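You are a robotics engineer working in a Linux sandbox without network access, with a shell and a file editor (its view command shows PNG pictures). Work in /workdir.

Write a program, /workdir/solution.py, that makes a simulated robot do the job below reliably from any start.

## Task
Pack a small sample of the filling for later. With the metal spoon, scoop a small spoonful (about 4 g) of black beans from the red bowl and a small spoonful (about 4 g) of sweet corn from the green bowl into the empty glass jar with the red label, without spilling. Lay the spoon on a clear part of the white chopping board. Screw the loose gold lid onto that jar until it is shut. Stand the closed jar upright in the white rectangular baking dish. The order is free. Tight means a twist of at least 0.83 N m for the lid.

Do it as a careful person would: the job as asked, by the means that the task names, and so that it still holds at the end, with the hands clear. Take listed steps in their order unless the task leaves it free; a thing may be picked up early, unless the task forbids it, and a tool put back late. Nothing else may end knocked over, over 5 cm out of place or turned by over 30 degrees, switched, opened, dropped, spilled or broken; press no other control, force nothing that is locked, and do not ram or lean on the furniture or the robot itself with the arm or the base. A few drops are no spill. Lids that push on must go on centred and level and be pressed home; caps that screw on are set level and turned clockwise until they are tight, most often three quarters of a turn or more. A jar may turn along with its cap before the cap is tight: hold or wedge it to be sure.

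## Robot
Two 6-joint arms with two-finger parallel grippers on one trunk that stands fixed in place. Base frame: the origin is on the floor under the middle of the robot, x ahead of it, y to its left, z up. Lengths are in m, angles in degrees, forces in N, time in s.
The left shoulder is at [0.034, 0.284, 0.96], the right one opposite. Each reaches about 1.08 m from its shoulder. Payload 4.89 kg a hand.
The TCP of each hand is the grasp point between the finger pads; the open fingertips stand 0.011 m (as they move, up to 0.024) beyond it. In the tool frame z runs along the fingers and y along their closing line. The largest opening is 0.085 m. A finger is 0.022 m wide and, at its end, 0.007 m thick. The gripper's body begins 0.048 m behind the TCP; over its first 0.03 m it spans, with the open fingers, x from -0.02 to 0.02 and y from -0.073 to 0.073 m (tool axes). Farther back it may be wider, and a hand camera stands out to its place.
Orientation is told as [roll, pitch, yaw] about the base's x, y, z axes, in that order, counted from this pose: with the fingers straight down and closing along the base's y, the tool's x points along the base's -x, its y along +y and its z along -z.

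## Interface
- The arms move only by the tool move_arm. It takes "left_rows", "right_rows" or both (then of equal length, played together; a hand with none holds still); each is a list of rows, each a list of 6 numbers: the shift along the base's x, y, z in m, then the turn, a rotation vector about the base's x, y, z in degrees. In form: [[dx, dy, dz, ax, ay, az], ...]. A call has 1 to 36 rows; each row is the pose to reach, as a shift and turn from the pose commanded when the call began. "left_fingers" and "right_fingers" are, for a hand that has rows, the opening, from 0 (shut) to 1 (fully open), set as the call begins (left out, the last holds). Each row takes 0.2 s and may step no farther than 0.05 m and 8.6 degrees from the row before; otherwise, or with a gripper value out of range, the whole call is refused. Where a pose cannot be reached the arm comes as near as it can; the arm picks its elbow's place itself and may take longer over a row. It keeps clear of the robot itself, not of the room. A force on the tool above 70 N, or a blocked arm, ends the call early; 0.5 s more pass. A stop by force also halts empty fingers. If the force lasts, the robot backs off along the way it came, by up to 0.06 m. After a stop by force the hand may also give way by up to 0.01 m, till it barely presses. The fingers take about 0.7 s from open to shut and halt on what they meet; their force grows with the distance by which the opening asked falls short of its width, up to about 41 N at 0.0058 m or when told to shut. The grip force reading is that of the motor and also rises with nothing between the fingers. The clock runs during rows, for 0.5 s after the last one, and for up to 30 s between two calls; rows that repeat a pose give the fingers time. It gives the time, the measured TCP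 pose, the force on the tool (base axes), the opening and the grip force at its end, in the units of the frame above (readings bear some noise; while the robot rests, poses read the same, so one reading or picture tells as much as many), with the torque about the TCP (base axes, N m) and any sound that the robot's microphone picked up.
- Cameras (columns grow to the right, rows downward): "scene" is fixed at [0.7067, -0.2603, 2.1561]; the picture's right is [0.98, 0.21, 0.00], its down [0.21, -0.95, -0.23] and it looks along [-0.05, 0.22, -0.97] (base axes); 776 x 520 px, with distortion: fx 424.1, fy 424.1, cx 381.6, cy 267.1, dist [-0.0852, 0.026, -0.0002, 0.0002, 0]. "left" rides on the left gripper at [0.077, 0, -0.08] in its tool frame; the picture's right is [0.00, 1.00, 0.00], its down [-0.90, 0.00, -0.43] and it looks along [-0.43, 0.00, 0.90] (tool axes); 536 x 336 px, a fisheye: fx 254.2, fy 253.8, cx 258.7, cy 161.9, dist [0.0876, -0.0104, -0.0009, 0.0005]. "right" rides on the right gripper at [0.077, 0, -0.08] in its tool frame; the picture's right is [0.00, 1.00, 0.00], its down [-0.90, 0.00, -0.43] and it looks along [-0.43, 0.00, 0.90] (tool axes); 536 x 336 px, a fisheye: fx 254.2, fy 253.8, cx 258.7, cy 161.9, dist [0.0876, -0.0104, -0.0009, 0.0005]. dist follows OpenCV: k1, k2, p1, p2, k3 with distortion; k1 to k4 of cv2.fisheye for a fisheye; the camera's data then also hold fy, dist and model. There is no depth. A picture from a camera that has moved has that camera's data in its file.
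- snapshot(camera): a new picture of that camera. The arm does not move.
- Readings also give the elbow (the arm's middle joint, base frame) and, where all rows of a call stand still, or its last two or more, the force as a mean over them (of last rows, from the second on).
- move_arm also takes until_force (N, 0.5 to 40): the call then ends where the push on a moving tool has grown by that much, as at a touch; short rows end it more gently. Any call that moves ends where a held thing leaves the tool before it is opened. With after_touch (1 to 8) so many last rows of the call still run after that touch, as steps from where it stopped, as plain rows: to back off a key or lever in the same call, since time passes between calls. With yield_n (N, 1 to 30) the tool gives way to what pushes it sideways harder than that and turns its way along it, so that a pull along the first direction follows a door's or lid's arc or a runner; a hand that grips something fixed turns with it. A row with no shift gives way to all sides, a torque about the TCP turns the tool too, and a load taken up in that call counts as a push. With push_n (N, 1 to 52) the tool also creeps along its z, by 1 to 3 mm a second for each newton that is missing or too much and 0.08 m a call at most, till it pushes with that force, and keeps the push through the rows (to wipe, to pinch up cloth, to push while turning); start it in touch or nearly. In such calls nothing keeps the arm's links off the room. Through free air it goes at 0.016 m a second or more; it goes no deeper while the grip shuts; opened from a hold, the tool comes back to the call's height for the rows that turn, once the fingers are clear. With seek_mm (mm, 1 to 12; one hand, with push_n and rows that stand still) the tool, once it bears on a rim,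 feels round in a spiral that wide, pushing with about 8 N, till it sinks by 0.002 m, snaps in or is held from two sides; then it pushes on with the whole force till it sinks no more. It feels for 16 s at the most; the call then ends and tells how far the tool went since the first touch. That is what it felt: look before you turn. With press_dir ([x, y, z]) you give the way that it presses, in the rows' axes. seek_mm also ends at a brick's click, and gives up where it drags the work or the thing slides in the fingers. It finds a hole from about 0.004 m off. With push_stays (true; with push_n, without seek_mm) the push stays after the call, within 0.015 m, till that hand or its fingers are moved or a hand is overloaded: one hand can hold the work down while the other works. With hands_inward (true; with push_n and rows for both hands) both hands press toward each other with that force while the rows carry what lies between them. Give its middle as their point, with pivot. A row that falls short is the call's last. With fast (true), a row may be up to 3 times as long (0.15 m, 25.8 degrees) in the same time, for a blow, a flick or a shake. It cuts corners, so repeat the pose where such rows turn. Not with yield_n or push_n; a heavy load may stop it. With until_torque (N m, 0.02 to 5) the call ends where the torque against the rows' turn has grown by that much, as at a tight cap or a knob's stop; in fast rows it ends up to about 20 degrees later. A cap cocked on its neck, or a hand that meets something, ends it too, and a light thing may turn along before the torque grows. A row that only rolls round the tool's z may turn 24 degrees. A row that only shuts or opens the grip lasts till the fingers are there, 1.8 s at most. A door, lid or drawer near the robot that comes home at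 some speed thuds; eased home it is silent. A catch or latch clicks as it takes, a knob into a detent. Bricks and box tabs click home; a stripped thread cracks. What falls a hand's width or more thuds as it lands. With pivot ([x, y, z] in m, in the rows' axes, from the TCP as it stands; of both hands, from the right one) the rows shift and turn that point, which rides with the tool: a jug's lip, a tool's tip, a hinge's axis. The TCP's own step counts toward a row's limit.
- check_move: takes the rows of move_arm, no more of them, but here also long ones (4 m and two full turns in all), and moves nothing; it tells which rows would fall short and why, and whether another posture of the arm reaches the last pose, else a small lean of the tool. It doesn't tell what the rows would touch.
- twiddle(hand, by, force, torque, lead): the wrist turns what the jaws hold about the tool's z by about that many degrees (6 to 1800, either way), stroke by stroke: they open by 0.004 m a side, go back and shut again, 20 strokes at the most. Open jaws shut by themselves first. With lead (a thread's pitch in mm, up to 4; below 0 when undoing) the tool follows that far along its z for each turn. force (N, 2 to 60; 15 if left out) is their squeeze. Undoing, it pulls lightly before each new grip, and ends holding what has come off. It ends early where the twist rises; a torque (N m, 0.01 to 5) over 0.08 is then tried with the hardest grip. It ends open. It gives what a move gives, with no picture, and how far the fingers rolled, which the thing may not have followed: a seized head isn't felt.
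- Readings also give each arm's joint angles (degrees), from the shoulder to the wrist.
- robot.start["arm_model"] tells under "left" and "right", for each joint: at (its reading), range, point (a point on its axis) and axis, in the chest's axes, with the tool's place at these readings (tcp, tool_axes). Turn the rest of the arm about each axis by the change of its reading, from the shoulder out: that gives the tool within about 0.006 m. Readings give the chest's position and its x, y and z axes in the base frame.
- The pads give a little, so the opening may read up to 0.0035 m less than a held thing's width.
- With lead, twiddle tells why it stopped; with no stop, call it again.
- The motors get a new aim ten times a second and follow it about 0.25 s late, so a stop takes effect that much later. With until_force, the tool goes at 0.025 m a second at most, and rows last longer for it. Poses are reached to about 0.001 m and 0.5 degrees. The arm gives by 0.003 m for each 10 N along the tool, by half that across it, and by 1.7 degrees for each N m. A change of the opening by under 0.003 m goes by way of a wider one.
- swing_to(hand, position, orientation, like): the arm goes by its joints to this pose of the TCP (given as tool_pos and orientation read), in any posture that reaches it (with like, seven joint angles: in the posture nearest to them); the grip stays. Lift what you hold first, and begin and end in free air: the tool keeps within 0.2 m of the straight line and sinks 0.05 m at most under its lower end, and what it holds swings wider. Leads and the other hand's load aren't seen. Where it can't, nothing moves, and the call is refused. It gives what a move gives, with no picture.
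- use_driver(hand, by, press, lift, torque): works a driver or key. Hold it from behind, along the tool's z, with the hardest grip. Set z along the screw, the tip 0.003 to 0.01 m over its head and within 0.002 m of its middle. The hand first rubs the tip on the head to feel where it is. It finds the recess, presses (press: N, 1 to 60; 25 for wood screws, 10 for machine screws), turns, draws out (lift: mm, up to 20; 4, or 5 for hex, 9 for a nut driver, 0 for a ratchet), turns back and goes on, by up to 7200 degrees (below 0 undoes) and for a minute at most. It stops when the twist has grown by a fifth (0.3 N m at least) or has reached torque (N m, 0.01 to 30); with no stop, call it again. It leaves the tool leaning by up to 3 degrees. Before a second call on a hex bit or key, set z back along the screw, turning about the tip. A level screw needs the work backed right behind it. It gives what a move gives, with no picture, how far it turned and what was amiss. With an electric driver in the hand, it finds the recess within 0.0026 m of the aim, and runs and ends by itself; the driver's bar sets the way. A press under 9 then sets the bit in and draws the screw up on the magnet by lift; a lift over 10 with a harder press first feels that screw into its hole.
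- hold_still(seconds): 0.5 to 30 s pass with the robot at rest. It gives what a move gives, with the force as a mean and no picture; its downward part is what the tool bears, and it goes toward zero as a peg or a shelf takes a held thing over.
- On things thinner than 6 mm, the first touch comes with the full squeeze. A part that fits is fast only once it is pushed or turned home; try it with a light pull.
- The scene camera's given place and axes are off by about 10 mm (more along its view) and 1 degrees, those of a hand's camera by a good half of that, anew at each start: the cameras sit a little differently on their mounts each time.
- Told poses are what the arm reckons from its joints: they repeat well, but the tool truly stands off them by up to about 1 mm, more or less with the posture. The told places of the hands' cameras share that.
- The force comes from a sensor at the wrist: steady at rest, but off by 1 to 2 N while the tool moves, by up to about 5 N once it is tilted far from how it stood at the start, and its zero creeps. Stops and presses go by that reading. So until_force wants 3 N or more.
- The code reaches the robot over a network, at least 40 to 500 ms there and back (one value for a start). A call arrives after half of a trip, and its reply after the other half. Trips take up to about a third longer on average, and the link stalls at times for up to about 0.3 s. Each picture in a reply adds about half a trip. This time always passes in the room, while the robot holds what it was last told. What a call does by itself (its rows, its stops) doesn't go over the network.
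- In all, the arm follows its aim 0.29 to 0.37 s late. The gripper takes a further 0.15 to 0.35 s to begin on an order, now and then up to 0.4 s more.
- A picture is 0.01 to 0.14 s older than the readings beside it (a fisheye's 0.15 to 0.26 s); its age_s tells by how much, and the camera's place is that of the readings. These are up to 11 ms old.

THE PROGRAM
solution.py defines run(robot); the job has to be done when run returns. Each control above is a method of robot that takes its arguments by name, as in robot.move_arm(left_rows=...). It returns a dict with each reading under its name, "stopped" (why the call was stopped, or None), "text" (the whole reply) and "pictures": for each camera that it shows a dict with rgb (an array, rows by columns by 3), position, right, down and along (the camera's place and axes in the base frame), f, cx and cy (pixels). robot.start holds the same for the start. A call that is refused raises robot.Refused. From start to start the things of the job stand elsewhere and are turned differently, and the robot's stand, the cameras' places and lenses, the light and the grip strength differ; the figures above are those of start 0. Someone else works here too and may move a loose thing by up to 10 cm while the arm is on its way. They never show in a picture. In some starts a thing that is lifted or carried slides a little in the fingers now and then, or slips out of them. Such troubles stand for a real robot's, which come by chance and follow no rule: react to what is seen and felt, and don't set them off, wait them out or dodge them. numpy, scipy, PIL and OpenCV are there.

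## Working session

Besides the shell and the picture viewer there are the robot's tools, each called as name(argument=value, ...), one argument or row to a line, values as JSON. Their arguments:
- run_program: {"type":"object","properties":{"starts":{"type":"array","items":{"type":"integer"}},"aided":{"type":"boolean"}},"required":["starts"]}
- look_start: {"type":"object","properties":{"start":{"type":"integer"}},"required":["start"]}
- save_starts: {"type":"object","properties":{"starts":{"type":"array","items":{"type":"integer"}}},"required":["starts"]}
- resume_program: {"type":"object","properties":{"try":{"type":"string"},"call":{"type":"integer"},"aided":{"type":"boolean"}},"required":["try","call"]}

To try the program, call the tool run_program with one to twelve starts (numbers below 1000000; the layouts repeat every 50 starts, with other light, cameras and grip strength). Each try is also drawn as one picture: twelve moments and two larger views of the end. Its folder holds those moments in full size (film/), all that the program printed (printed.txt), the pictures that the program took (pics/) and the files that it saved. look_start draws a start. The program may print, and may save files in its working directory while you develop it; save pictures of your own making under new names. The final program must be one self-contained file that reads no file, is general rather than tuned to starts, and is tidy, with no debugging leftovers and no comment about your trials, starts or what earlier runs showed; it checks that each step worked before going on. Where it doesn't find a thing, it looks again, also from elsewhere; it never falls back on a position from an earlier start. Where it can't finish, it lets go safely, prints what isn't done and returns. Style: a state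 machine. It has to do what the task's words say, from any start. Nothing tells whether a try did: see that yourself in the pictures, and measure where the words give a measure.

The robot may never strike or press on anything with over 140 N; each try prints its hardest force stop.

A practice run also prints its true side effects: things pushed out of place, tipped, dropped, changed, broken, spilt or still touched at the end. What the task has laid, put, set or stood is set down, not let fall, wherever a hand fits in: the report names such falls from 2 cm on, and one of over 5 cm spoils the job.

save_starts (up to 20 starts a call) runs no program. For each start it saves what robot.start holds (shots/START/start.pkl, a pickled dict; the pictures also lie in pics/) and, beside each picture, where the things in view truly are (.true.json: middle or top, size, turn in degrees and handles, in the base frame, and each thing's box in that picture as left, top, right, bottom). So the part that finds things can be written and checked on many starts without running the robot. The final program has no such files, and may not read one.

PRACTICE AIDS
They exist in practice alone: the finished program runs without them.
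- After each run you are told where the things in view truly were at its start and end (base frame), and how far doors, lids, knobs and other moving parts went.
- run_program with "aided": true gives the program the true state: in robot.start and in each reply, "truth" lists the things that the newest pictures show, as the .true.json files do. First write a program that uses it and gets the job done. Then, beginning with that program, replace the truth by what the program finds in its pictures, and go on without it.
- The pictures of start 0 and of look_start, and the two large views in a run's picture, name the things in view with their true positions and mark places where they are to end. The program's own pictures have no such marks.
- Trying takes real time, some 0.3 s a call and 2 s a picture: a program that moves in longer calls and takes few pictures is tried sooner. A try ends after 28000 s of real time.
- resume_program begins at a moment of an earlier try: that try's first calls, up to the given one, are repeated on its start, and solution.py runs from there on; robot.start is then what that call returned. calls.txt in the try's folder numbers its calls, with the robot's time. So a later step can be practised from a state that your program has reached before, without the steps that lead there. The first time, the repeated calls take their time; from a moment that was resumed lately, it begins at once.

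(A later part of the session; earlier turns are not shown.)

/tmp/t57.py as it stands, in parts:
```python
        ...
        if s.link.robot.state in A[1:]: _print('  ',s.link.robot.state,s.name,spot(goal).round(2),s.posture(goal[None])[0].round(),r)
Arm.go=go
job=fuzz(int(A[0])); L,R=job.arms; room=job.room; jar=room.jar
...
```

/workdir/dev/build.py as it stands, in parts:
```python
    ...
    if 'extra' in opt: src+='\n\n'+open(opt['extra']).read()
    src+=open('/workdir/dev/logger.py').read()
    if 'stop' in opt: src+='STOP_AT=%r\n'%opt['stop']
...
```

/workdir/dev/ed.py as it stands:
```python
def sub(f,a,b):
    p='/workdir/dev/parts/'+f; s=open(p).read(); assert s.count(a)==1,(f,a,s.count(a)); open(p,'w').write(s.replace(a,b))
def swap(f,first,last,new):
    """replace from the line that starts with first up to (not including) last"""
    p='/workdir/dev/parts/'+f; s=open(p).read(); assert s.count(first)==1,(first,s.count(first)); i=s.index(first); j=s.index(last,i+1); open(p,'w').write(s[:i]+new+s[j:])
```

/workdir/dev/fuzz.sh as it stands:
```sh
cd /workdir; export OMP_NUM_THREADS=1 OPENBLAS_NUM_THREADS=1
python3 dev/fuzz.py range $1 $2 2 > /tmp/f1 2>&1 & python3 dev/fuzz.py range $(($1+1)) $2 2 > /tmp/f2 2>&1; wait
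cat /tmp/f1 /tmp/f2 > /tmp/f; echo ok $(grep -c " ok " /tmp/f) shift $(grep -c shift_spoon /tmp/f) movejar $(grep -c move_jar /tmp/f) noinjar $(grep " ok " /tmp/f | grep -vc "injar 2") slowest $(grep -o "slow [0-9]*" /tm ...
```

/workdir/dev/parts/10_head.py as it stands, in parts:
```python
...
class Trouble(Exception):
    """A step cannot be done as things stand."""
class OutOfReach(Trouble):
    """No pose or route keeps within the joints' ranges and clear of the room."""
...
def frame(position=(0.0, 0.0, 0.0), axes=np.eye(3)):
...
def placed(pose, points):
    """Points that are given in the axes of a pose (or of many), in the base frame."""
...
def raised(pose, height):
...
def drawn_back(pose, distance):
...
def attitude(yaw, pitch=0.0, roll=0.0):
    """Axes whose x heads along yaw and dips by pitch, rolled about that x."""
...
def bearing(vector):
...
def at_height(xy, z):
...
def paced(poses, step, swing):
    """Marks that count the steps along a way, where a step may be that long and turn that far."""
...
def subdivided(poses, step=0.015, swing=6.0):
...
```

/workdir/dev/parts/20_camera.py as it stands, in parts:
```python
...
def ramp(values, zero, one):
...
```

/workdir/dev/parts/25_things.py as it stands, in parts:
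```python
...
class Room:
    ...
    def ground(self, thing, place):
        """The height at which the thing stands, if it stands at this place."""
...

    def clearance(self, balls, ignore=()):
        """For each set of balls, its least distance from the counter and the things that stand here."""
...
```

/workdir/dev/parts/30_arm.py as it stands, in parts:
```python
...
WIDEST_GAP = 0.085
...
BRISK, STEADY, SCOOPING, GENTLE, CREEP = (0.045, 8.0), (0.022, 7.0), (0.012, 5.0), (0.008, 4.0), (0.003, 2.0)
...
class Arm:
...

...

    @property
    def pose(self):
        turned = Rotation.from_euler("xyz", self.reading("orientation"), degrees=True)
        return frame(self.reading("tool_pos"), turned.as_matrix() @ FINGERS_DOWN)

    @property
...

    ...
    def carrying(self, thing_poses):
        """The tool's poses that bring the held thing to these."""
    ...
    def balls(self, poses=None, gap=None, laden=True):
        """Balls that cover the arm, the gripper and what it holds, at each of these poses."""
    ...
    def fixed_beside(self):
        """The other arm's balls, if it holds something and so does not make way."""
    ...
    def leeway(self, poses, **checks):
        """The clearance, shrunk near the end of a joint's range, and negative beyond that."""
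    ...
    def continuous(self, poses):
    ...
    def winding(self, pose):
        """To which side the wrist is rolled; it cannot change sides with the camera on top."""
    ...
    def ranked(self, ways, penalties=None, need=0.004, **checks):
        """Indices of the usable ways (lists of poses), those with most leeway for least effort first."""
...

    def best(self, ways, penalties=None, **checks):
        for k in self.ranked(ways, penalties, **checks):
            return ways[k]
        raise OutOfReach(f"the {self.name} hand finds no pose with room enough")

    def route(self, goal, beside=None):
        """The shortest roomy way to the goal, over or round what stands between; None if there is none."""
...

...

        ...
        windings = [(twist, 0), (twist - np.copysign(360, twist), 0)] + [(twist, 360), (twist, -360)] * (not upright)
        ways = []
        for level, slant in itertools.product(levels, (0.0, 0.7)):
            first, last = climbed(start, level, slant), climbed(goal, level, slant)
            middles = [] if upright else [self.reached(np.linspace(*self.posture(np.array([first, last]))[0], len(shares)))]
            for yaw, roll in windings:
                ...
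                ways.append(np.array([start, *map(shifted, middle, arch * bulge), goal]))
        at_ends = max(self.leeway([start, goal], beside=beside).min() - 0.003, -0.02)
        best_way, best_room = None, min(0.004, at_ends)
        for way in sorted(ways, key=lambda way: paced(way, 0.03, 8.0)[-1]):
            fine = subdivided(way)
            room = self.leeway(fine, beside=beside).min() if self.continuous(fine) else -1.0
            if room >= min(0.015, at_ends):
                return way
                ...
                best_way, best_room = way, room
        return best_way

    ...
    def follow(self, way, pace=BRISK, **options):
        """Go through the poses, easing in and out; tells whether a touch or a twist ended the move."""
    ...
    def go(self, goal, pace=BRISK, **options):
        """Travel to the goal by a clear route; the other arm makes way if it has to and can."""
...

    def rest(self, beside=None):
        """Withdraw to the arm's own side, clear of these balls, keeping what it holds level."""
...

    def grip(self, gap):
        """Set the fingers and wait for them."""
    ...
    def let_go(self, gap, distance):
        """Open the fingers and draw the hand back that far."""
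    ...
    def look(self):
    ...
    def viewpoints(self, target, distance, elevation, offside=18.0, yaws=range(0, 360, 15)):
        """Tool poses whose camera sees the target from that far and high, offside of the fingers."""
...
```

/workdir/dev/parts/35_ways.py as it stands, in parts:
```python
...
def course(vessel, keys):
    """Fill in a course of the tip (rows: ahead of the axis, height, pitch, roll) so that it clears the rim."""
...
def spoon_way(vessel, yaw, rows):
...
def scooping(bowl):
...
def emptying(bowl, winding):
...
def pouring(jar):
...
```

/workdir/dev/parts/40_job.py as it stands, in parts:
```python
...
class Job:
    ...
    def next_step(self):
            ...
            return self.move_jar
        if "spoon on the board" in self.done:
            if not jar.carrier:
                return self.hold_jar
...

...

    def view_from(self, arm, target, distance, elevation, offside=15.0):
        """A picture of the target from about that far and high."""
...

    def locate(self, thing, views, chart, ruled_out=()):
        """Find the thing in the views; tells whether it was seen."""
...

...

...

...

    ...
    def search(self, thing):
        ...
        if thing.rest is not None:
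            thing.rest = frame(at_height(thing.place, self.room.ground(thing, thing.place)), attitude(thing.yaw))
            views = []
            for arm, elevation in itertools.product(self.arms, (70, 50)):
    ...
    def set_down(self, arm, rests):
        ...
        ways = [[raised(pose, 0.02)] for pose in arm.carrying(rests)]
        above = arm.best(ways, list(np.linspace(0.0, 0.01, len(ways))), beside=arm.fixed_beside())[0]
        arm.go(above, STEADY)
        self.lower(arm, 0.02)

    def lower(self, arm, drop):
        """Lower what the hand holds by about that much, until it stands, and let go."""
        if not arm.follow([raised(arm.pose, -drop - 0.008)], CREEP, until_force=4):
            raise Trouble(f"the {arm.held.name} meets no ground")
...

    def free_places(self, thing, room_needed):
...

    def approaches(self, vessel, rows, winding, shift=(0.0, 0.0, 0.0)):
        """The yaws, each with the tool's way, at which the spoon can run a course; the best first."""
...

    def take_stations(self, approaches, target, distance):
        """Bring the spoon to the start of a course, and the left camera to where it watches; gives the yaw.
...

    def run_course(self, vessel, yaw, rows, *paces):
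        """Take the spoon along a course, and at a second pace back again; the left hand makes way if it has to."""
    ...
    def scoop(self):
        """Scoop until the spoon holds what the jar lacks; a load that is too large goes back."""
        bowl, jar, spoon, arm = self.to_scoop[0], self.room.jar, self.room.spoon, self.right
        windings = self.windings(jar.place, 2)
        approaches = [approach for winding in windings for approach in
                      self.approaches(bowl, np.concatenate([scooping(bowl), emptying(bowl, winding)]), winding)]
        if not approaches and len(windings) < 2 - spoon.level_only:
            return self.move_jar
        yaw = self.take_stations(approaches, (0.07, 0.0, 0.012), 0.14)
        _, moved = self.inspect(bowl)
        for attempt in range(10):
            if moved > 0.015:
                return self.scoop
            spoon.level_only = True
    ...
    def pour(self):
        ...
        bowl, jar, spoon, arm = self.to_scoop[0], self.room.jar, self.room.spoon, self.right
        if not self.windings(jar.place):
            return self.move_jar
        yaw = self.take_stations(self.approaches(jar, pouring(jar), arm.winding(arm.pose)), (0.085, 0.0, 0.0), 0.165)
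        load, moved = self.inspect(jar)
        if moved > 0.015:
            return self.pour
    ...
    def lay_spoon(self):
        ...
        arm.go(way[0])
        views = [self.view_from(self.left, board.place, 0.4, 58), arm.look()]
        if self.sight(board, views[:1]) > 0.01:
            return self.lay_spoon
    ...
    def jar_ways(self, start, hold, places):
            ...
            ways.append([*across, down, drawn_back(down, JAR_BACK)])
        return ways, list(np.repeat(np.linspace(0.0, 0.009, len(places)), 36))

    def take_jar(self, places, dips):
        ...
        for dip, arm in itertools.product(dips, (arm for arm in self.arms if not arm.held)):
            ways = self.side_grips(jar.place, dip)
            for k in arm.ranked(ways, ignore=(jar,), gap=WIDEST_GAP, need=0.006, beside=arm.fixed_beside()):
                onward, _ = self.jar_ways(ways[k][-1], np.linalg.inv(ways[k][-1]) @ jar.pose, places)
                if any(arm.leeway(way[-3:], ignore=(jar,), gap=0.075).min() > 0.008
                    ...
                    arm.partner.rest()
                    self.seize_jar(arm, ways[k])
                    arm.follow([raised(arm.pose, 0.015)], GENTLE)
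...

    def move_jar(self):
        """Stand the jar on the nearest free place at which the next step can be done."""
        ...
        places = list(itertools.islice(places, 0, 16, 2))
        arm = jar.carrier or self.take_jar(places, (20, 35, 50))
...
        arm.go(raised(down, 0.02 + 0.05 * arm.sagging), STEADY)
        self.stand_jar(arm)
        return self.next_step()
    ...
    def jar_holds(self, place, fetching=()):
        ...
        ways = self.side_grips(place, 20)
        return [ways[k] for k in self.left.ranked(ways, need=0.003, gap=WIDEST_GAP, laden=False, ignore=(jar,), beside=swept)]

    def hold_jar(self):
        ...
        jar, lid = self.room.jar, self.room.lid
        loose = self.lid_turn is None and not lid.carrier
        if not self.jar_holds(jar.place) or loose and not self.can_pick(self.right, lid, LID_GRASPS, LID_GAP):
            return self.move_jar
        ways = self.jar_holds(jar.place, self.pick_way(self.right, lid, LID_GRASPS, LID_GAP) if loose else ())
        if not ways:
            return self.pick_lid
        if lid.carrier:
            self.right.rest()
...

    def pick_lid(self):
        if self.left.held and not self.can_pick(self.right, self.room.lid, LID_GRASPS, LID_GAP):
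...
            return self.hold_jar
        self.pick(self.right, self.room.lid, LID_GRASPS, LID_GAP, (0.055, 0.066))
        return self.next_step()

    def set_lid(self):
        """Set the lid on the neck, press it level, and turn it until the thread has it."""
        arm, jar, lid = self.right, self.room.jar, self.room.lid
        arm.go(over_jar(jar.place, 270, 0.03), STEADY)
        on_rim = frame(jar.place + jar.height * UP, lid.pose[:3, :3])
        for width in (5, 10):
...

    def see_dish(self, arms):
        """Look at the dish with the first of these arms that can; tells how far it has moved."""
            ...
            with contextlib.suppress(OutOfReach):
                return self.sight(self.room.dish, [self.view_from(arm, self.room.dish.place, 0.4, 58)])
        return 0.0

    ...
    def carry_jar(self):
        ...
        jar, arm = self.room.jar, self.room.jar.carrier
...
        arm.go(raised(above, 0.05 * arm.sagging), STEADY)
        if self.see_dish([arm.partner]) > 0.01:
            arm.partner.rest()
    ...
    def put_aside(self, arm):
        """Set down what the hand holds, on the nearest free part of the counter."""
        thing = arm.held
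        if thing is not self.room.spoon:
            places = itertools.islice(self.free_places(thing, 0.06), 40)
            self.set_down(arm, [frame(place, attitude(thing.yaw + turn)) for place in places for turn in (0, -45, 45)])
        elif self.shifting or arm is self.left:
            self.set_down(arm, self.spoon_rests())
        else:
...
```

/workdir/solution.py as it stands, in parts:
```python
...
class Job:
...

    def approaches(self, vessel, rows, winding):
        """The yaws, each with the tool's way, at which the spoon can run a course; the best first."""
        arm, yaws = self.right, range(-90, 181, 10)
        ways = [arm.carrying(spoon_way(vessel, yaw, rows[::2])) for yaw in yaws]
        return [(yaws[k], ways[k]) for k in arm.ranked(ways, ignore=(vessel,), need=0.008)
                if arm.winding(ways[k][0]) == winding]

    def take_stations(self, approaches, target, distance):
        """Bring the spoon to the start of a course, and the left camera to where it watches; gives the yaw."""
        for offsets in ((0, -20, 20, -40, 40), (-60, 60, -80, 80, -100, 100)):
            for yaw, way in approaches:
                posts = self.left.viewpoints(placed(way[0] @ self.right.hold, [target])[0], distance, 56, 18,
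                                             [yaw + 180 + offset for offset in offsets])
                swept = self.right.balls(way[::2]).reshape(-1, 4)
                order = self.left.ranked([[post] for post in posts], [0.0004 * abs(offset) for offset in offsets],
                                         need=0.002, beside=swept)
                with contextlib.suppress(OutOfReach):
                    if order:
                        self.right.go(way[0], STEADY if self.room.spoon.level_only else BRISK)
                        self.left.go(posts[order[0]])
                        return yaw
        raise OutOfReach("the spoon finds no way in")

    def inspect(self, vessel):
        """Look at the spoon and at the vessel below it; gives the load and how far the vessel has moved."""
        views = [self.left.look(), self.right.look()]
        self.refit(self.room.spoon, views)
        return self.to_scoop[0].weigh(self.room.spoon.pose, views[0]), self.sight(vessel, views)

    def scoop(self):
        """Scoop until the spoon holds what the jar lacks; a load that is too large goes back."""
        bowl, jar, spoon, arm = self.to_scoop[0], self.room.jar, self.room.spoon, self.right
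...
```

```bash
cd /workdir; export OMP_NUM_THREADS=1 OPENBLAS_NUM_THREADS=1; cat > /tmp/e.py <<'E'
exec(open('/workdir/dev/ed.py').read())
A='30_arm.py'; J='40_job.py'
sub(A,'''            fine = subdivided(way)
            room = self.leeway(fine, beside=beside).min() if self.continuous(fine) else -1.0
''','''            if self.leeway(way[2::4], beside=beside).min() < best_room:
                continue
            fine = subdivided(way)
            room = self.leeway(fine, beside=beside).min() if self.continuous(fine) else -1.0
''')
sub(A,'''    def rest(self, beside=None):''','''    def go_to_any(self, goals, pace=BRISK):
        """Travel to the first of these goals that has a clear route; tells which one that is."""
        for k, goal in enumerate(itertools.islice(goals, 24)):
            with contextlib.suppress(OutOfReach):
                self.go(goal, pace)
                return k
        raise OutOfReach(f"the {self.name} hand finds no place that it can get to")

    def rest(self, beside=None):''')
sub(A,'''    def best(self, ways, penalties=None, **checks):
        for k in self.ranked(ways, penalties, **checks):
            return ways[k]
        raise OutOfReach(f"the {self.name} hand finds no pose with room enough")
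''','''    def usable(self, ways, penalties=None, **checks):
        return [ways[k] for k in self.ranked(ways, penalties, **checks)]

    def best(self, ways, penalties=None, **checks):
        for way in self.usable(ways, penalties, **checks):
            return way
        raise OutOfReach(f"the {self.name} hand finds no pose with room enough")
''')
swap(J,'''    def view_from(''','''    def locate(''','''    def view_from(self, arm, target, distance, elevation, beside=None):
        """A picture of the target from about that far and high."""
        beside = arm.fixed_beside() if beside is None else beside
        variants = ((1.0, 0), (1.0, 12), (1.0, -12), (1.3, 0), (1.3, 12), (1.3, -15), (1.6, -20))
        rings = (arm.viewpoints(target, stretch * distance, min(elevation + tilt, 90), 15) for stretch, tilt in variants)
        arm.go_to_any(pose for ring in rings for pose, in arm.usable([[pose] for pose in ring], need=0.012, beside=beside)[:3])
        return arm.look()

''')
sub(J,'''        above = arm.best(ways, list(np.linspace(0.0, 0.01, len(ways))), beside=arm.fixed_beside())[0]
        arm.go(above, STEADY)
''','''        ways = arm.usable(ways, list(np.linspace(0.0, 0.01, len(ways))), beside=arm.fixed_beside())
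        arm.go_to_any([way[0] for way in ways], STEADY)
''')
sub(J,'''        ways = []
        for place, yaw in itertools.product(places, range(0, 360, 10)):
            down = frame(place, attitude(yaw)) @ np.linalg.inv(hold)
''','''        ways, penalties = [], []
        for (k, place), turn in itertools.product(enumerate(places), range(-170, 171, 10)):
            down = frame(place, attitude(bearing((start @ hold)[:3, 0]) + turn)) @ np.linalg.inv(hold)
''')
sub(J,'''        return ways, list(np.repeat(np.linspace(0.0, 0.009, len(places)), 36))''','''            penalties.append(0.001 * k + 3e-5 * abs(turn))
        return ways, penalties''')
sub(J,'''        down = arm.best(*self.jar_ways(arm.pose, arm.hold, places), laden=False)[-2]
        arm.go(raised(down, 0.02 + 0.05 * arm.sagging), STEADY)
''','''        ways = arm.usable(*self.jar_ways(arm.pose, arm.hold, places), laden=False)
        arm.go_to_any([raised(way[-2], 0.02 + 0.05 * arm.sagging) for way in ways], STEADY)
''')
sub(J,'''        above = arm.best(*self.jar_ways(arm.pose, arm.hold, self.dish_places()), laden=False)[-3]
        arm.go(raised(above, 0.05 * arm.sagging), STEADY)
        if self.see_dish([arm.partner]) > 0.01:''','''        ways = arm.usable(*self.jar_ways(arm.pose, arm.hold, self.dish_places()), laden=False)
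        way = ways[arm.go_to_any([raised(way[-3], 0.05 * arm.sagging) for way in ways], STEADY)]
        if self.see_dish([arm.partner], arm.balls(way[-3:]).reshape(-1, 4)) > 0.01:''')
sub(J,'''    def see_dish(self, arms):''','''    def see_dish(self, arms, beside=None):''')
sub(J,'''self.room.dish.place, 0.4, 58)])
        return 0.0''','''self.room.dish.place, 0.4, 58, beside)])
        return 0.0''')
sub(J,'''        return [ways[k] for k in self.left.ranked(ways, need=0.003, gap=WIDEST_GAP, laden=False, ignore=(jar,), beside=swept)]''','''        return self.left.usable(ways, need=0.003, gap=WIDEST_GAP, laden=False, ignore=(jar,), beside=swept)''')
sub(J,'''            ways = self.side_grips(jar.place, dip)
            for k in arm.ranked(ways, ignore=(jar,), gap=WIDEST_GAP, need=0.006, beside=arm.fixed_beside()):
                onward, _ = self.jar_ways(ways[k][-1], np.linalg.inv(ways[k][-1]) @ jar.pose, places)''','''            for grip in arm.usable(self.side_grips(jar.place, dip), ignore=(jar,), gap=WIDEST_GAP, need=0.006,
                                   beside=arm.fixed_beside()):
                onward, _ = self.jar_ways(grip[-1], np.linalg.inv(grip[-1]) @ jar.pose, places)''')
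sub(J,'''                    self.seize_jar(arm, ways[k])''','''                    self.seize_jar(arm, grip)''')
# scooping approaches with the jar at a place
swap(J,'''    def approaches(self''','''    def take_stations(''','''    def approaches(self, vessel, rows, winding, jar_place=None):
        """The yaws, each with the tool's way, at which the spoon can run a course; the best first."""
        arm, yaws = self.right, range(-90, 181, 10)
        with self.room.jar.supposed_at(jar_place):
            ways = [arm.carrying(spoon_way(vessel, yaw, rows[::2])) for yaw in yaws]
            return [(yaws[k], ways[k]) for k in arm.ranked(ways, ignore=(vessel,), need=0.008)
                    if arm.winding(ways[k][0]) == winding]

    def scoop_approaches(self, jar_place=None, choice=2):
        """The approaches to the next bowl after which there is that much choice of ways into the jar."""
        arm, bowl, jar = self.right, self.to_scoop[0], self.room.jar
        windings = arm.winding(arm.pose) * np.array([1] if self.room.spoon.level_only else [1, -1])
        return [approach for winding in windings if len(self.approaches(jar, pouring(jar), winding, jar_place)) >= choice
                for approach in self.approaches(bowl, np.r_[scooping(bowl), emptying(bowl, winding)], winding, jar_place)]

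    def still_fits(self, vessel, yaw, rows):
        """Whether the arm can run the course with the spoon as it now sits in the hand."""
        way = self.right.carrying(spoon_way(vessel, yaw, rows[::2]))
        return self.right.leeway(way, ignore=(vessel,)).min() > 0 and self.right.continuous(way)

''')
sub(J,'''        windings = self.windings(jar.place, 2)
        approaches = [approach for winding in windings for approach in
                      self.approaches(bowl, np.concatenate([scooping(bowl), emptying(bowl, winding)]), winding)]
        if not approaches and len(windings) < 2 - spoon.level_only:
            return self.move_jar
''','''        approaches = self.scoop_approaches()
        if not approaches:
            return self.move_jar
''')
sub(J,'''        bowl, jar, spoon, arm = self.to_scoop[0], self.room.jar, self.room.spoon, self.right
        approaches = self.scoop_''','''        bowl, spoon, arm = self.to_scoop[0], self.room.spoon, self.right
        approaches = self.scoop_''')
sub(J,'''            if moved > 0.015:
                return self.scoop''','''            if moved > 0.015 or not self.still_fits(bowl, yaw, scooping(bowl)):
                return self.scoop''')
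sub(J,'''        if not self.windings(jar.place):
            return self.move_jar
        yaw = self.take_stations(self.approaches(jar, pouring(jar), arm.winding(arm.pose)), (0.085, 0.0, 0.0), 0.165)
        load, moved = self.inspect(jar)
        if moved > 0.015:''','''        approaches = self.approaches(jar, pouring(jar), arm.winding(arm.pose))
        if not approaches:
            return self.move_jar
        yaw = self.take_stations(approaches, (0.085, 0.0, 0.0), 0.165)
        load, moved = self.inspect(jar)
        if moved > 0.015 or not self.still_fits(jar, yaw, pouring(jar)):''')
swap(J,'''        if "spoon on the board" in self.done:
            places = filter(''','''        arm = jar.carrier or''','''        places = list(itertools.islice(filter(self.suits_jar, self.free_places(jar, 0.075)), 0, 16, 2))
''')
sub(J,'''    def move_jar(self):''','''    def suits_jar(self, place):
        """Whether the next step can be done with the jar at this place."""
        if "spoon on the board" in self.done:
            return bool(self.jar_holds(place))
        if self.spoonful:
            return len(self.approaches(self.room.jar, pouring(self.room.jar), self.right.winding(self.right.pose), place)) > 2
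        return bool(self.scoop_approaches(place, 3))

    def move_jar(self):''')
sub('25_things.py','''    @property
    def pose(self):
        return self.carrier.pose''','''    @contextlib.contextmanager
    def supposed_at(self, place):
        """For planning: meanwhile it counts as standing at this place, if one is given."""
        truly = self.rest, self.carrier
        if place is not None:
            self.rest, self.carrier = frame(place), None
        try:
            yield
        finally:
            self.rest, self.carrier = truly

    @property
    def pose(self):
        return self.carrier.pose''')
E
python3 /tmp/e.py; timeout 250 python3 dev/fuzz.py 69 14 199 100 2>&1 | grep -v "^   " & timeout 250 python3 dev/fuzz.py 112 153 191 146 29 2>&1 | grep -v "^   " ; wait
```

```text
112 ok | moved spoon | injar 2 slow 1 
153 ok | moved spoon move_jar | injar 2 slow 9 
Traceback (most recent call last):
  File "/workdir/dev/fuzz.py", line 47, in fuzz
  File "/workdir/dev/parts/40_job.py", line 347, in pour
  File "/workdir/dev/parts/40_job.py", line 298, in take_stations
fuzz.OutOfReach: the spoon finds no way in
191 FAIL pour: the spoon finds no way in | moved spoon move_jar | injar 1 slow 6 | spoon 0.62 0.27 beans 0.49 0.05 corn 0.63 -0.39 jar 0.46 -0.24 lid 0.50 -0.35 dish 0.85 0.19
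Traceback (most recent call last):
  File "/workdir/dev/parts/40_job.py", line 234, in shift_spoon
  File "/workdir/dev/parts/40_job.py", line 170, in pick
  File "/workdir/dev/parts/40_job.py", line 159, in pick_way
  File "/workdir/dev/parts/30_arm.py", line 218, in best
fuzz.OutOfReach: the right hand finds no pose with room enough
146 FAIL shift_spoon: the right hand finds no pose with room enough | moved spoon shift_spoon | injar 0 slow 0 | spoon 0.77 0.33 beans 0.67 0.09 corn 0.56 -0.11 jar 0.71 -0.06 lid 0.60 -0.30 dish 0.92 0.19
Traceback (most recent call last):
  File "/workdir/dev/fuzz.py", line 47, in fuzz
  File "/workdir/dev/parts/40_job.py", line 473, in move_jar
  File "/workdir/dev/parts/40_job.py", line 451, in take_jar
fuzz.OutOfReach: no hand can carry the jar
29 FAIL move_jar: no hand can carry the jar | moved None | injar 0 slow 0 | spoon 0.60 0.39 beans 0.72 0.40 corn 0.71 -0.19 jar 0.53 0.19 lid 0.60 -0.25 dish 0.94 0.26
69 ok | moved None | injar 2 slow 1 
14 ok | moved None | injar 2 slow 1 
```

```bash
cd /workdir; export OMP_NUM_THREADS=1 OPENBLAS_NUM_THREADS=1; sed -i 's/^Arm.go=go/Arm.go=go; sys.stdout.reconfigure(line_buffering=True)/' /tmp/t57.py; (timeout 100 python3 /tmp/t57.py 199 lay_spoon > /tmp/o1 2>&1 &) ; python3 /tmp/t57.py 146 shift_spoon pick_spoon | awk 'NR<12 || /^L/' ; python3 /tmp/t57.py 191 move_jar pour scoop| awk 'NR<22 || /^L/'; sleep 30; head -12 /tmp/o1
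```

```text
   shift_spoon left [0.75 0.31 1.01] [[  -2.   28.   75.  103.   90. -137.]] ok
   shift_spoon left [0.7  0.34 0.96] [[  -5.   24.   89.  113.   90. -139.]] ok
146 FAIL shift_spoon: the right hand finds no pose with room enough | moved spoon shift_spoon | injar 0 slow 1 | spoon 0.77 0.33 beans 0.67 0.09 corn 0.56 -0.11 jar 0.71 -0.06 lid 0.60 -0.30 dish 0.92 0.19
L [0.7034 0.3374 0.998 ] [[  -5.   22.   85.  107.   90. -139.]] [0.053] [0.053] R [ 0.62 -0.24  1.18] [[ 12.  13.  71.  84. 108. -88.]] [0.08]
   scoop right [ 0.55 -0.12  1.07] [[-4. 14. 95. 72. 36. 47.]] ok
   scoop left [0.47 0.08 1.05] [[  4.  -7. 132. 153.  44. 126.]] ok
   pour right [ 0.53 -0.43  1.13] [[-35.  19.  78.  34.  59.  15.]] ok
   pour left [ 0.44 -0.2   1.12] [[ 40.  15. 102. 164.  67. 160.]] ok
   pour left [ 0.44 -0.18  1.13] [[ 45.  23.  68.  99.  85. 150.]] ok
   move_jar left [ 0.38 -0.21  1.03] [[ 66.  34. 104. 201. 132.  19.]] ok
   move_jar left [ 0.47 -0.17  1.02] [[ 55.  35. 105. 206. 123.  13.]] ok
   move_jar left [ 0.48 -0.    1.13] [[ 12.  -1. 113. 128.  37. 110.]] ok
   scoop right [ 0.45 -0.32  1.07] [[  11.  -10.  152.  205.  118. -167.]] ok
   scoop left [ 0.61 -0.32  1.05] [[ 33.  49.  53. 129.  44. 125.]] ok
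191 FAIL pour: the spoon finds no way in | moved spoon move_jar | injar 1 slow 6 | spoon 0.62 0.27 beans 0.49 0.05 corn 0.63 -0.39 jar 0.46 -0.24 lid 0.50 -0.35 dish 0.85 0.19
L [ 0.6149 -0.3176  1.0504] [[ 33.  49.  53. 129.  44. 125.]] [0.0259] [0.0583] R [ 0.4539 -0.3247  1.0659] [[  11.  -10.  152.  205.  118. -167.]] [0.0223]
   lay_spoon left [ 0.86 -0.05  1.14] [[ 12.  48.  40. 114.  49. 127.]] ok
   lay_spoon right [ 0.82 -0.17  1.03] [[ 21.  58.  26.  68. 136. -57.]] ok
   lay_spoon left [ 0.66 -0.01  1.16] [[ 17.  16. 102. 177.  65. 166.]] ok
   lay_spoon right [ 0.85 -0.36  1.03] [[-15.  54.  31.  61.  56.  53.]] the left hand finds no place to wait at
   lay_spoon right [ 0.82 -0.36  1.03] [[-17.  40.  58.  84.  52.  68.]] the left hand finds no place to wait at
```

```bash
cd /workdir; export OMP_NUM_THREADS=1 OPENBLAS_NUM_THREADS=1; cat > /tmp/e.py <<'E'
exec(open('/workdir/dev/ed.py').read())
A='30_arm.py'; J='40_job.py'
swap(A,'''        at_ends = max(self.leeway([start, goal]''','''        return best_way''','''        at_start, at_goal = self.leeway([start, goal], beside=beside) - 0.003
        at_ends, squeeze = max(min(at_start, at_goal), -0.02), max(-0.02 - at_start, 0.0)
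        best_way, best_room = None, min(0.004, at_ends)
        for way in sorted(ways, key=lambda way: paced(way, 0.03, 8.0)[-1]):
            if self.leeway(way[2::4], beside=beside).min() + squeeze < best_room:
                continue
            fine = subdivided(way)
            rooms = self.leeway(fine, beside=beside) + squeeze * ramp(np.arange(len(fine)), 12, 2)
            room = rooms.min() if self.continuous(fine) else -1.0
            if room >= min(0.015, at_ends):
                return way
            if room > best_room:
                best_way, best_room = way, room
''')
sub('25_things.py','''    def clearance(self, balls, ignore=()):''','''    def stand(self, thing):
        """Take it that a thing which has left the hand has come to rest below."""
        thing.rest = frame(at_height(thing.place, self.ground(thing, thing.place)), attitude(thing.yaw))

    def clearance(self, balls, ignore=()):''')
sub(J,'''            thing.rest = frame(at_height(thing.place, self.room.ground(thing, thing.place)), attitude(thing.yaw))
''','''            self.room.stand(thing)
''')
sub(J,'''        if not arm.follow([raised(arm.pose, -drop - 0.008)], CREEP, until_force=4):
            raise Trouble(f"the {arm.held.name} meets no ground")
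        arm.let_go(arm.gap + 0.02, JAR_BACK if arm.held is self.room.jar else HOVER)
''','''        thing = arm.held
        if not arm.follow([raised(arm.pose, -drop - 0.008)], CREEP, until_force=4):
            raise Trouble(f"the {thing.name} meets no ground")
        arm.let_go(arm.gap + 0.02, JAR_BACK if thing is self.room.jar else HOVER)
        self.room.stand(thing)
''')
sub(J,'''        views = [self.view_from(self.left, board.place, 0.4, 58), arm.look()]
''','''        swept = arm.balls([*way, drawn_back(way[-1], 0.05)]).reshape(-1, 4)
        views = [self.view_from(self.left, board.place, 0.4, 58, swept), arm.look()]
''')
swap(J,'''    def approaches(self''','''    def still_fits(''','''    def approaches(self, vessel, rows, winding):
        """The yaws, each with the tool's way, at which the spoon can run a course; the best first."""
        arm, yaws = self.right, range(-90, 181, 10)
        ways = [arm.carrying(spoon_way(vessel, yaw, rows[::2])) for yaw in yaws]
        return [(yaws[k], ways[k]) for k in arm.ranked(ways, ignore=(vessel,), need=0.008) if arm.winding(ways[k][0]) == winding]

    def stations(self, approaches, target, distance):
        """These approaches, each with a post for the left camera; first those at which it may stay during the course."""
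        sides = ((0, -20, 20, -40, 40), (-60, 60, -80, 80, -100, 100))
        for stays, (stretch, *angles), offsets, (yaw, way) in itertools.product((True, False), POSTS, sides, approaches):
            posts = self.left.viewpoints(placed(way[0] @ self.right.hold, [target])[0], stretch * distance, *angles,
                                         [yaw + 180 + offset for offset in offsets])
            swept = self.right.balls(way[::2] if stays else way[:1]).reshape(-1, 4)
            for post, in self.left.usable([[post] for post in posts], [0.0004 * abs(offset) for offset in offsets],
                                          need=0.002, beside=swept, laden=False)[:1]:
                yield yaw, way[0], post

    def pour_stations(self, winding, choice=1):
        """The stations over the jar, if the wrist has that much choice of ways into it in this winding."""
        approaches = self.approaches(self.room.jar, pouring(self.room.jar), winding)
        return self.stations(approaches if len(approaches) >= choice else [], (0.085, 0.0, 0.0), 0.165)

    def scoop_stations(self, choice=2):
        """The stations over the next bowl from which the spoon can go on to the jar without rolling over."""
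        arm, bowl = self.right, self.to_scoop[0]
        windings = arm.winding(arm.pose) * np.array([1] if self.room.spoon.level_only else [1, -1])
        approaches = [approach for winding in windings if any(self.pour_stations(winding, choice))
                      for approach in self.approaches(bowl, np.r_[scooping(bowl), emptying(bowl, winding)], winding)]
        return self.stations(approaches, (0.07, 0.0, 0.012), 0.14)

''')
swap(J,'''    def take_stations(''','''    def run_course(''','''    def take_station(self, stations):
        """Bring the spoon to the start of a course and the left camera to its post; gives the yaw, or None."""
        for yaw, start, post in itertools.islice(stations, 12):
            with contextlib.suppress(OutOfReach):
                if self.left.route(post, self.right.balls([start])[0]) is None:
                    self.left.rest()
                self.right.go(start, STEADY if self.room.spoon.level_only else BRISK)
                self.left.go(post)
                return yaw
        return None

''')
sub(J,'''        approaches = self.scoop_approaches()
        if not approaches:
            return self.move_jar
        yaw = self.take_stations(approaches, (0.07, 0.0, 0.012), 0.14)
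''','''        yaw = self.take_station(self.scoop_stations())
        if yaw is None:
            return self.move_jar
''')
sub(J,'''        approaches = self.approaches(jar, pouring(jar), arm.winding(arm.pose))
        if not approaches:
            return self.move_jar
        yaw = self.take_stations(approaches, (0.085, 0.0, 0.0), 0.165)
''','''        yaw = self.take_station(self.pour_stations(arm.winding(arm.pose)))
        if yaw is None:
            return self.move_jar
''')
sub(J,'''        if self.spoonful:
            return len(self.approaches(self.room.jar, pouring(self.room.jar), self.right.winding(self.right.pose), place)) > 2
        return bool(self.scoop_approaches(place, 3))
''','''        with self.room.jar.supposed_at(place):
            return any(self.pour_stations(self.right.winding(self.right.pose), 3) if self.spoonful else self.scoop_stations(3))
''')
sub('25_things.py','''        """For planning: meanwhile it counts as standing at this place, if one is given."""
        truly = self.rest, self.carrier
        if place is not None:
            self.rest, self.carrier = frame(place), None
''','''        """For planning: meanwhile it counts as standing at this place."""
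        truly = self.rest, self.carrier
        self.rest, self.carrier = frame(place), None
''')
E
python3 /tmp/e.py; timeout 250 python3 dev/fuzz.py 199 100 86 2>&1 | grep -v "^   " & timeout 250 python3 dev/fuzz.py 191 146 153 2>&1 | grep -v "^   " ; wait
```

```text
199 ok | moved None | injar 2 slow 1 
100 ok | moved spoon shift_spoon | injar 2 slow 1 
86 ok | moved None | injar 2 slow 1 
191 ok | moved spoon move_jar | injar 2 slow 9 
146 ok | moved spoon shift_spoon | injar 2 slow 1 
153 ok | moved spoon move_jar | injar 2 slow 11 
```

```bash
cd /workdir; cat dev/dryall.sh; timeout 560 sh dev/fuzz.sh 240 330
```

```text
cd /workdir; (python3 dev/dry.py 0 1 2 3 4 5 6 7 8 9 > /tmp/o1 2>&1 &  python3 dev/dry.py 10 11 12 13 14 15 16 17 18 19 > /tmp/o2 2>&1; wait); cat /tmp/o1 /tmp/o2
ok 88 shift 0 movejar 10 noinjar 1 slowest slow 20
247 FAIL loop hold_jar pick_lid hold_jar pick_lid | moved lid | injar 2 slow 1 | spoon 0.56 0.41 beans 0.63 0.06 corn 0.59 -0.14 jar 0.69 -0.23 lid 0.62 -0.30 dish 0.92 0.22
324 FAIL move_jar: no hand can carry the jar | moved spoon | injar 0 slow 1 | spoon 0.54 0.66 beans 0.63 0.44 corn 0.60 -0.08 jar 0.49 0.01 lid 0.55 -0.25 dish 0.90 0.27
```

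```bash
cd /workdir; timeout 500 sh dev/dryall.sh | cut -c1-260; cat dev/logger.py dev/x_cheap.py dev/x_lid.py dev/brief.sh
```

```text
0 survey 116 | pick_spoo 25 | pass_spoo 51 | scoop 67 | pour 63 | scoop 46 | pour 88 | lay_spoon 87 | hold_jar 36 | pick_lid 26 | set_lid 79 | tighten 45 | grip_jar 68 | carry_jar 135 injar 2
1 survey 116 | pick_spoo 39 | pass_spoo 61 | scoop 60 | pour 62 | scoop 46 | pour 72 | lay_spoon 90 | hold_jar 34 | pick_lid 26 | set_lid 81 | tighten 46 | grip_jar 65 | carry_jar 140 injar 2
2 survey 117 | pick_spoo 53 | pass_spoo 82 | scoop 62 | pour 70 | scoop 46 | pour 84 | lay_spoon 84 | hold_jar 34 | pick_lid 26 | set_lid 79 | tighten 48 | grip_jar 65 | carry_jar 128 injar 2
3 survey 118 | pick_spoo 57 | pass_spoo 80 | scoop 75 | pour 62 | scoop 46 | pour 82 | lay_spoon 85 | hold_jar 33 | pick_lid 25 | set_lid 79 | tighten 48 | grip_jar 66 | carry_jar 155 injar 2
4 survey 117 | pick_spoo 28 | pass_spoo 52 | scoop 78 | pour 63 | scoop 46 | pour 81 | lay_spoon 79 | hold_jar 41 | pick_lid 26 | set_lid 80 | tighten 46 | grip_jar 56 | carry_jar 131 injar 2
5 survey 117 | pick_spoo 26 | pass_spoo 50 | scoop 63 | pour 72 | scoop 46 | pour 90 | lay_spoon 80 | hold_jar 33 | pick_lid 25 | set_lid 79 | tighten 48 | grip_jar 63 | carry_jar 119 injar 2
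6 survey 115 | pick_spoo 42 | pass_spoo 65 | scoop 63 | pour 61 | scoop 48 | pour 68 | lay_spoon 89 | hold_jar 33 | pick_lid 26 | set_lid 79 | tighten 51 | grip_jar 67 | carry_jar 159 injar 2
7 survey 114 | pick_spoo 31 | pass_spoo 53 | scoop 68 | pour 76 | scoop 51 | pour 65 | lay_spoon 88 | hold_jar 35 | pick_lid 32 | set_lid 70 | tighten 42 | grip_jar 69 | carry_jar 151 injar 2
8 survey 113 | pick_spoo 25 | pass_spoo 46 | scoop 108 | pour 87 | scoop 100 | pour 102 | lay_spoon 110 | hold_jar 34 | pick_lid 27 | set_lid 79 | tighten 46 | grip_jar 69 | carry_jar 150 injar 2
9 survey 116 | pick_spoo 43 | pass_spoo 66 | scoop 69 | pour 61 | scoop 46 | pour 83 | lay_spoon 86 | hold_jar 37 | pick_lid 27 | set_lid 78 | tighten 49 | grip_jar 66 | carry_jar 145 injar 2
10 survey 113 | pick_spoo 57 | pass_spoo 81 | scoop 69 | pour 66 | scoop 47 | pour 79 | lay_spoon 89 | hold_jar 0 | move_jar 103 | hold_jar 34 | pick_lid 28 | set_lid 79 | tighten 49 | grip_jar 64 | carry_jar 130 injar 2
11 survey 115 | pick_spoo 26 | pass_spoo 46 | scoop 61 | pour 64 | scoop 44 | pour 86 | lay_spoon 86 | hold_jar 34 | pick_lid 26 | set_lid 79 | tighten 48 | grip_jar 64 | carry_jar 155 injar 2
12 survey 116 | pick_spoo 46 | pass_spoo 68 | scoop 66 | pour 72 | scoop 44 | pour 71 | lay_spoon 83 | hold_jar 35 | pick_lid 25 | set_lid 78 | tighten 45 | grip_jar 65 | carry_jar 125 injar 2
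13 survey 120 | pick_spoo 26 | pass_spoo 48 | scoop 70 | pour 65 | scoop 52 | pour 76 | lay_spoon 88 | hold_jar 35 | pick_lid 26 | set_lid 79 | tighten 46 | grip_jar 63 | carry_jar 132 injar 2
14 survey 112 | pick_spoo 29 | pass_spoo 51 | scoop 61 | pour 75 | scoop 45 | pour 94 | lay_spoon 88 | hold_jar 36 | pick_lid 28 | set_lid 87 | tighten 44 | grip_jar 67 | carry_jar 144 injar 2
15 survey 117 | pick_spoo 27 | pass_spoo 48 | scoop 67 | pour 67 | scoop 45 | pour 85 | lay_spoon 83 | hold_jar 36 | pick_lid 26 | set_lid 78 | tighten 48 | grip_jar 65 | carry_jar 150 injar 2
16 survey 115 | pick_spoo 43 | pass_spoo 66 | scoop 63 | pour 74 | scoop 47 | pour 77 | lay_spoon 85 | hold_jar 35 | pick_lid 26 | set_lid 79 | tighten 46 | grip_jar 62 | carry_jar 124 injar 2
17 survey 117 | pick_spoo 46 | pass_spoo 69 | scoop 64 | pour 74 | scoop 53 | pour 61 | lay_spoon 81 | hold_jar 43 | pick_lid 26 | set_lid 87 | tighten 42 | grip_jar 59 | carry_jar 141 injar 2
18 survey 117 | pick_spoo 41 | pass_spoo 63 | scoop 65 | pour 70 | scoop 46 | pour 85 | lay_spoon 80 | hold_jar 34 | pick_lid 26 | set_lid 79 | tighten 48 | grip_jar 63 | carry_jar 126 injar 2
19 survey 118 | pick_spoo 24 | pass_spoo 46 | scoop 67 | pour 60 | scoop 45 | pour 89 | lay_spoon 86 | hold_jar 0 | move_jar 105 | hold_jar 35 | pick_lid 28 | set_lid 81 | tighten 48 | grip_jar 56 | carry_jar 129 injar 2


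# ---- development logging
import pickle, traceback, functools
LOG={'views':[],'events':[]}; TAG=['']; CTX={}
NAMES={'bean bowl':'bean bowl','corn bowl':'corn bowl','sauce jar':'jar','lid':'lid','spoon':'spoon','chopping board':'board','dish':'dish'}
np.set_printoptions(suppress=True,precision=4,linewidth=200)
_LOGF=open('log.txt','w'); _TRACE=open('trace.txt','w'); say=print
def print(*a,**k): say(*a,**k,file=_LOGF,flush=True)
def now(): return CTX['job'].link.readings['t']
def true_of(thing):
    for t in CTX['job'].link.readings.get('truth') or []:
        if NAMES.get(t['name'])==thing.name and (thing.name!='board' or 'top' in t): return t
_vinit=View.__init__
def _vlog(self,picture,hand,err,balls):
    _vinit(self,picture,hand,err,balls)
    e=dict(hand=hand,err=np.array(err),balls=balls.astype(np.float32),origin=self.told_origin,sum=int(self.rgb.sum()),tag=TAG[0])
    job=CTX.get('job')
    if job and hasattr(job,'arms'):
        for A in job.arms: e[A.name]=dict(pose=A.pose,gap=A.gap,hold=A.hold,held=A.held.name if A.held else None)
        r=job.link.readings; e['t']=r['t']; e['truth']=r.get('truth')
        e['belief']={t.name:t.pose for t in job.room.things if t.rest is not None}; e['counter']=job.room.counter
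        for A in job.arms:
            t=A.held and true_of(A.held)
            if t and A.name==hand: print('  %.0f held %s off %s tilt %s gap %.4f'%(r['t'],A.held.name,((t['centre']-placed(A.held.pose,[(0,0,A.held.height/2)])[0])@A.held.pose[:3,:3]*1000).round(1),t.get('tilt'),A.gap))
    LOG['views'].append(e); self.entry=e; self.index=len(LOG['views'])-1
View.__init__=_vlog
_climb=climb
def climb(*a,**k):
    r=_climb(*a,**k); CTX.setdefault('scores',[]).append(r[1]); return r
def wrapm(name,after=None,before=None):
    f=getattr(Job,name)
    @functools.wraps(f)
    def g(self,*a,**k):
        c=before(self,*a,**k) if before else None
        r=f(self,*a,**k)
        if after: after(self,r,c,*a,**k)
        return r
    setattr(Job,name,g)
wrapm('__init__',before=lambda self,robot: CTX.update(job=self))
def err_of(thing):
    t=true_of(thing)
    if not t: return ''
    return 'err %s'%((thing.place[:2]-np.array(t.get('centre') or t['top'])[:2])*1000).round(1)
_close_up=close_up
def close_up(jar,view):
    r=_close_up(jar,view); t=true_of(jar)
    print('  %.0f own view %d %.2f off %s'%(now(),view.index,r[2],(r[0]*1000).round(1)),'true off %s'%((t['centre']-jar.place)@r[1]*1000).round(1)[:2] if t else '')
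    return r
def _loc(self,r,c,thing,views,*a,**k):
    sc=sorted(CTX['scores'],reverse=True)
    print('  %.0f locate %s %s views %s best %.2f rest %s'%(now(),thing.name,r,[v.index for v in views][-2:],sc[0] if sc else 0,' '.join('%.2f'%s for s in sc[1:4])), '%s %d %s'%(thing.place[:2].round(4),round(thing.yaw),err_of(thing)) if r else '')
wrapm('locate',_loc,lambda self,*a,**k: CTX.update(scores=[]))
def _refit(self,r,c,sp,views):
    d=np.linalg.inv(c)@sp.pose
    for v in views: v.entry['spoon']=sp.pose
    t=true_of(sp)
    print('  %.0f refit %s %.2f views %s shift %s turn %s'%(now(),sp.name,CTX['scores'][-1],[v.index for v in views],(spot(d)*1000).round(1),Rotation.from_matrix(d[:3,:3]).as_rotvec(True).round(1)), 'err %s'%((placed(sp.pose,[(0,0,sp.height/2)])[0]-t['centre'])*1000).round(1) if t else '')
wrapm('refit',_refit,lambda self,sp,views: sp.pose)
_cal=calibrate
def calibrate(*a):
    r=_cal(*a); print('  calibrated z %.4f'%r[1],len(r[2]),(r[0]['left']*1000).round(1),(r[0]['right']*1000).round(1)); return r
def _insp(self,r,c,vessel):
    b=self.to_scoop[0]; LOG['views'][-2]['tag']='load %s %.4f'%(b.filling,b.depth); print('load %s %s depth %.4f -> %.2f g (%d)'%(vessel.name,b.filling,b.depth,r[0],(r[0]/4)**(2/3)*b.cover))
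wrapm('inspect',_insp)
_mass_in=mass_in
def mass_in(jar,view,f):
    r=_mass_in(jar,view,f); view.entry['tag']='in jar'; print('load IN JAR %s %.2f g'%(f,r)); return r
def snapshot_state(job,state):
    return dict(state=state,calls=CTX.get('calls',0),counter=job.room.counter,rest=[t.rest for t in job.room.things],
        arms=[(a.mount_error,a.held.name if a.held else None,a.hold,a.grounded) for a in job.arms],
        to_scoop=[b.name for b in job.to_scoop],done=set(job.done),bare=job.bare,lid_turn=job.lid_turn,spoonful=job.spoonful,extra=[{k:v for k,v in t.__dict__.items() if k in('handled','level_only','depth','given','poured')} for t in job.room.things])
def restore(job,s):
    job.room.counter=s['counter']; by={t.name:t for t in job.room.things}
    for t,r in zip(job.room.things,s['rest']): t.rest=r
    for a,(e,h,hold,anch) in zip(job.arms,s['arms']):
        a.mount_error,a.hold,a.grounded=e,hold,anch
        if h: a.held=by[h]; by[h].carrier=a
    job.to_scoop=[by[n] for n in s['to_scoop']]; job.done=set(s['done'])
    job.bare,job.lid_turn,job.spoonful=s['bare'],s['lid_turn'],s['spoonful']
    for t,e in zip(job.room.things,s['extra']): t.__dict__.update(e)
for _n in [n for n in 'survey feel_counter pick_spoon shift_spoon pass_spoon scoop pour lay_spoon hold_jar pick_lid set_lid tighten undo_lid retake_lid carry_jar grip_jar move_jar right_jar finish recover give_up'.split() if hasattr(Job,n)]:
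    def _b(self,*a,_n=_n,**k):
        TAG[0]=_n; print('== %s t=%.0f call=%d'%(_n,now(),CTX.get('calls',0))); LOG['events'].append(snapshot_state(self,_n))
        if _n==globals().get('STOP_AT'): raise SystemExit
    wrapm(_n,before=_b)
_call=Link.call
def _lcall(self,control,**a):
    before=self.readings; r=_call(self,control,**a); CTX['calls']=CTX.get('calls',0)+1
    if any('sound' in k or 'heard' in k for k in r): print('  %.0f'%r['t'],{k:r[k] for k in r if 'sound' in k or 'heard' in k})
    if control=='move_arm' and not r.get('stopped') and 'push_n' not in a:
        for n in('left','right'):
            if n+'_rows' in a:
                miss=np.array(r[n+'_tool_pos'])-before[n+'_tool_pos']-np.array(a[n+'_rows'][-1][:3])
                if np.linalg.norm(miss)>0.003: print('  %.0f SHORT %s miss %s at %s %s q %s'%(r['t'],n,(miss*1000).round(),r[n+'_tool_pos'],r[n+'_orientation'],r[n+'_joint angles']),[l for l in r['text'].splitlines() if not l.startswith(('left_','right_','t:','chest'))])
    if control!='snapshot':
        for n in('left','right'):
            if n+'_rows' in a or a.get('hand')==n: say(CTX['calls'],'%.1f'%r['t'],TAG[0],n,len(a.get(n+'_rows',[])),'row',np.round(a.get(n+'_rows',[[0]])[-1],4),{k:v for k,v in a.items() if 'rows' not in k},'->',r[n+'_tool_pos'],r[n+'_orientation'],'F',r[n+'_force'],r[n+'_ft_torque'],'gap',r[n+'_finger_gap'],r[n+'_finger_force'],r.get('stopped') or '',file=_TRACE,flush=True)
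    if control=='twiddle': print('  rolled',r.get('fingers rolled'),r.get('strokes'),'gaps',r['left_finger_gap'],r['right_finger_gap'])
    if 'push_n' in a: print('  push: lid at %.4f'%(CTX['job'].room.jar.place[2]+Jar.height-CTX['job'].room.lid.place[2]),r['right_force'],r['right_ft_torque'],((CTX['job'].room.lid.place-CTX['job'].room.jar.place)[:2]*1000).round(1))
    if r.get('stopped'): print('  %.0f stop [%s] %s'%(r['t'],control,r['stopped'][:70]),'L',np.array(r['left_tool_pos']),np.array(r['left_force']),'R',np.array(r['right_tool_pos']),np.array(r['right_force']))
    return r
Link.call=_lcall
_run=run
def run(robot):
    try:
        if globals().get('RESUME'):
            s=pickle.loads(RESUME); CTX['calls']=s['calls']
            robot.start.setdefault('arm_model',s['arm_model']); LOG['arm_model']=s['arm_model']
            job=Job(robot); restore(job,s); job.run(getattr(job,s['state']))
        else:
            LOG['arm_model']=robot.start['arm_model']; _run(robot)
    except SystemExit: pass
    except Exception: print(traceback.format_exc(limit=-6)); say(traceback.format_exc(limit=-1)[-300:])
    finally:
        print('end t=%.0f'%now()); say(sorted(CTX['job'].done)); pickle.dump(LOG,open('log.pkl','wb'))
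_survey=Job.survey
def survey(self):
    _survey(self); self.done|=set(STEPS[:2]); self.to_scoop=[]
    return self.next_step()
Job.survey=survey
_survey=Job.survey
def survey(self):
    _survey(self); self.done|=set(STEPS[:3]); self.to_scoop=[]
    return self.next_step()
Job.survey=survey
for d in "$@"; do echo "### $d $(tail -1 $d/log.txt)"; grep -E "^[a-z_]+: |nowhere|Not done|Trace|Error|^load|rolled|SHORT|sound|heard" $d/log.txt | cut -c1-150; grep -E "push: lid" $d/log.txt | head -2 | cut -c1-110; grep -E "^== " $d/log.txt | awk '{printf "%s ", $2}'; echo; grep -E "refit" $d/log.txt | awk '{print}' | sed -E 's/ +/ /g; s/views \[[^]]*\] //' | cut -c1-110 | head -${N:-0}; done
```

```bash
cd /workdir; cat > /tmp/e.py <<'E'
exec(open('/workdir/dev/ed.py').read())
A='30_arm.py'; J='40_job.py'
swap(J,'''    def pick_lid(self):''','''    def set_lid(''','''    def pick_lid(self):
        """Take the lid; the left hand lets the jar go meanwhile if it is in the way."""
        how = self.right, self.room.lid, LID_GRASPS, LID_GAP
        if self.left.held and not self.can_pick(*how):
            self.left.let_go(WIDEST_GAP, JAR_BACK)
            self.left.rest()
        if not self.can_pick(*how):
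            return self.move_jar
        self.pick(*how, (0.055, 0.066))
        return self.next_step()

''')
sub(J,'''        loose = self.lid_turn is None and not lid.carrier
        if not self.jar_holds(jar.place) or loose and not self.can_pick(self.right, lid, LID_GRASPS, LID_GAP):
            return self.move_jar
        ways = self.jar_holds(jar.place, self.pick_way(self.right, lid, LID_GRASPS, LID_GAP) if loose else ())
        if not ways:
            return self.pick_lid
''','''        ways, how = self.jar_holds(jar.place), (self.right, lid, LID_GRASPS, LID_GAP)
        if not ways:
            return self.move_jar
        if self.lid_turn is None and not lid.carrier:
            ways = self.can_pick(*how) and self.jar_holds(jar.place, self.pick_way(*how))
        if not ways:
            return self.pick_lid
''')
s=open('/workdir/dev/logger.py').read()
s=s.replace("spoonful=job.spoonful,extra","spoonful=job.spoonful,shifting=job.shifting,extra").replace("    job.bare,job.lid_turn","    job.shifting=s.get('shifting',False); job.bare,job.lid_turn")
open('/workdir/dev/logger.py','w').write(s)
E
python3 /tmp/e.py; python3 dev/fuzz.py 247 54 76 63; python3 dev/build.py
```

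```text
247 ok | moved lid | injar 2 slow 1 
54 ok | moved None move_jar | injar 2 slow 2 
76 ok | moved corn | injar 2 slow 1 
63 ok | moved lid | injar 2 slow 1 
```

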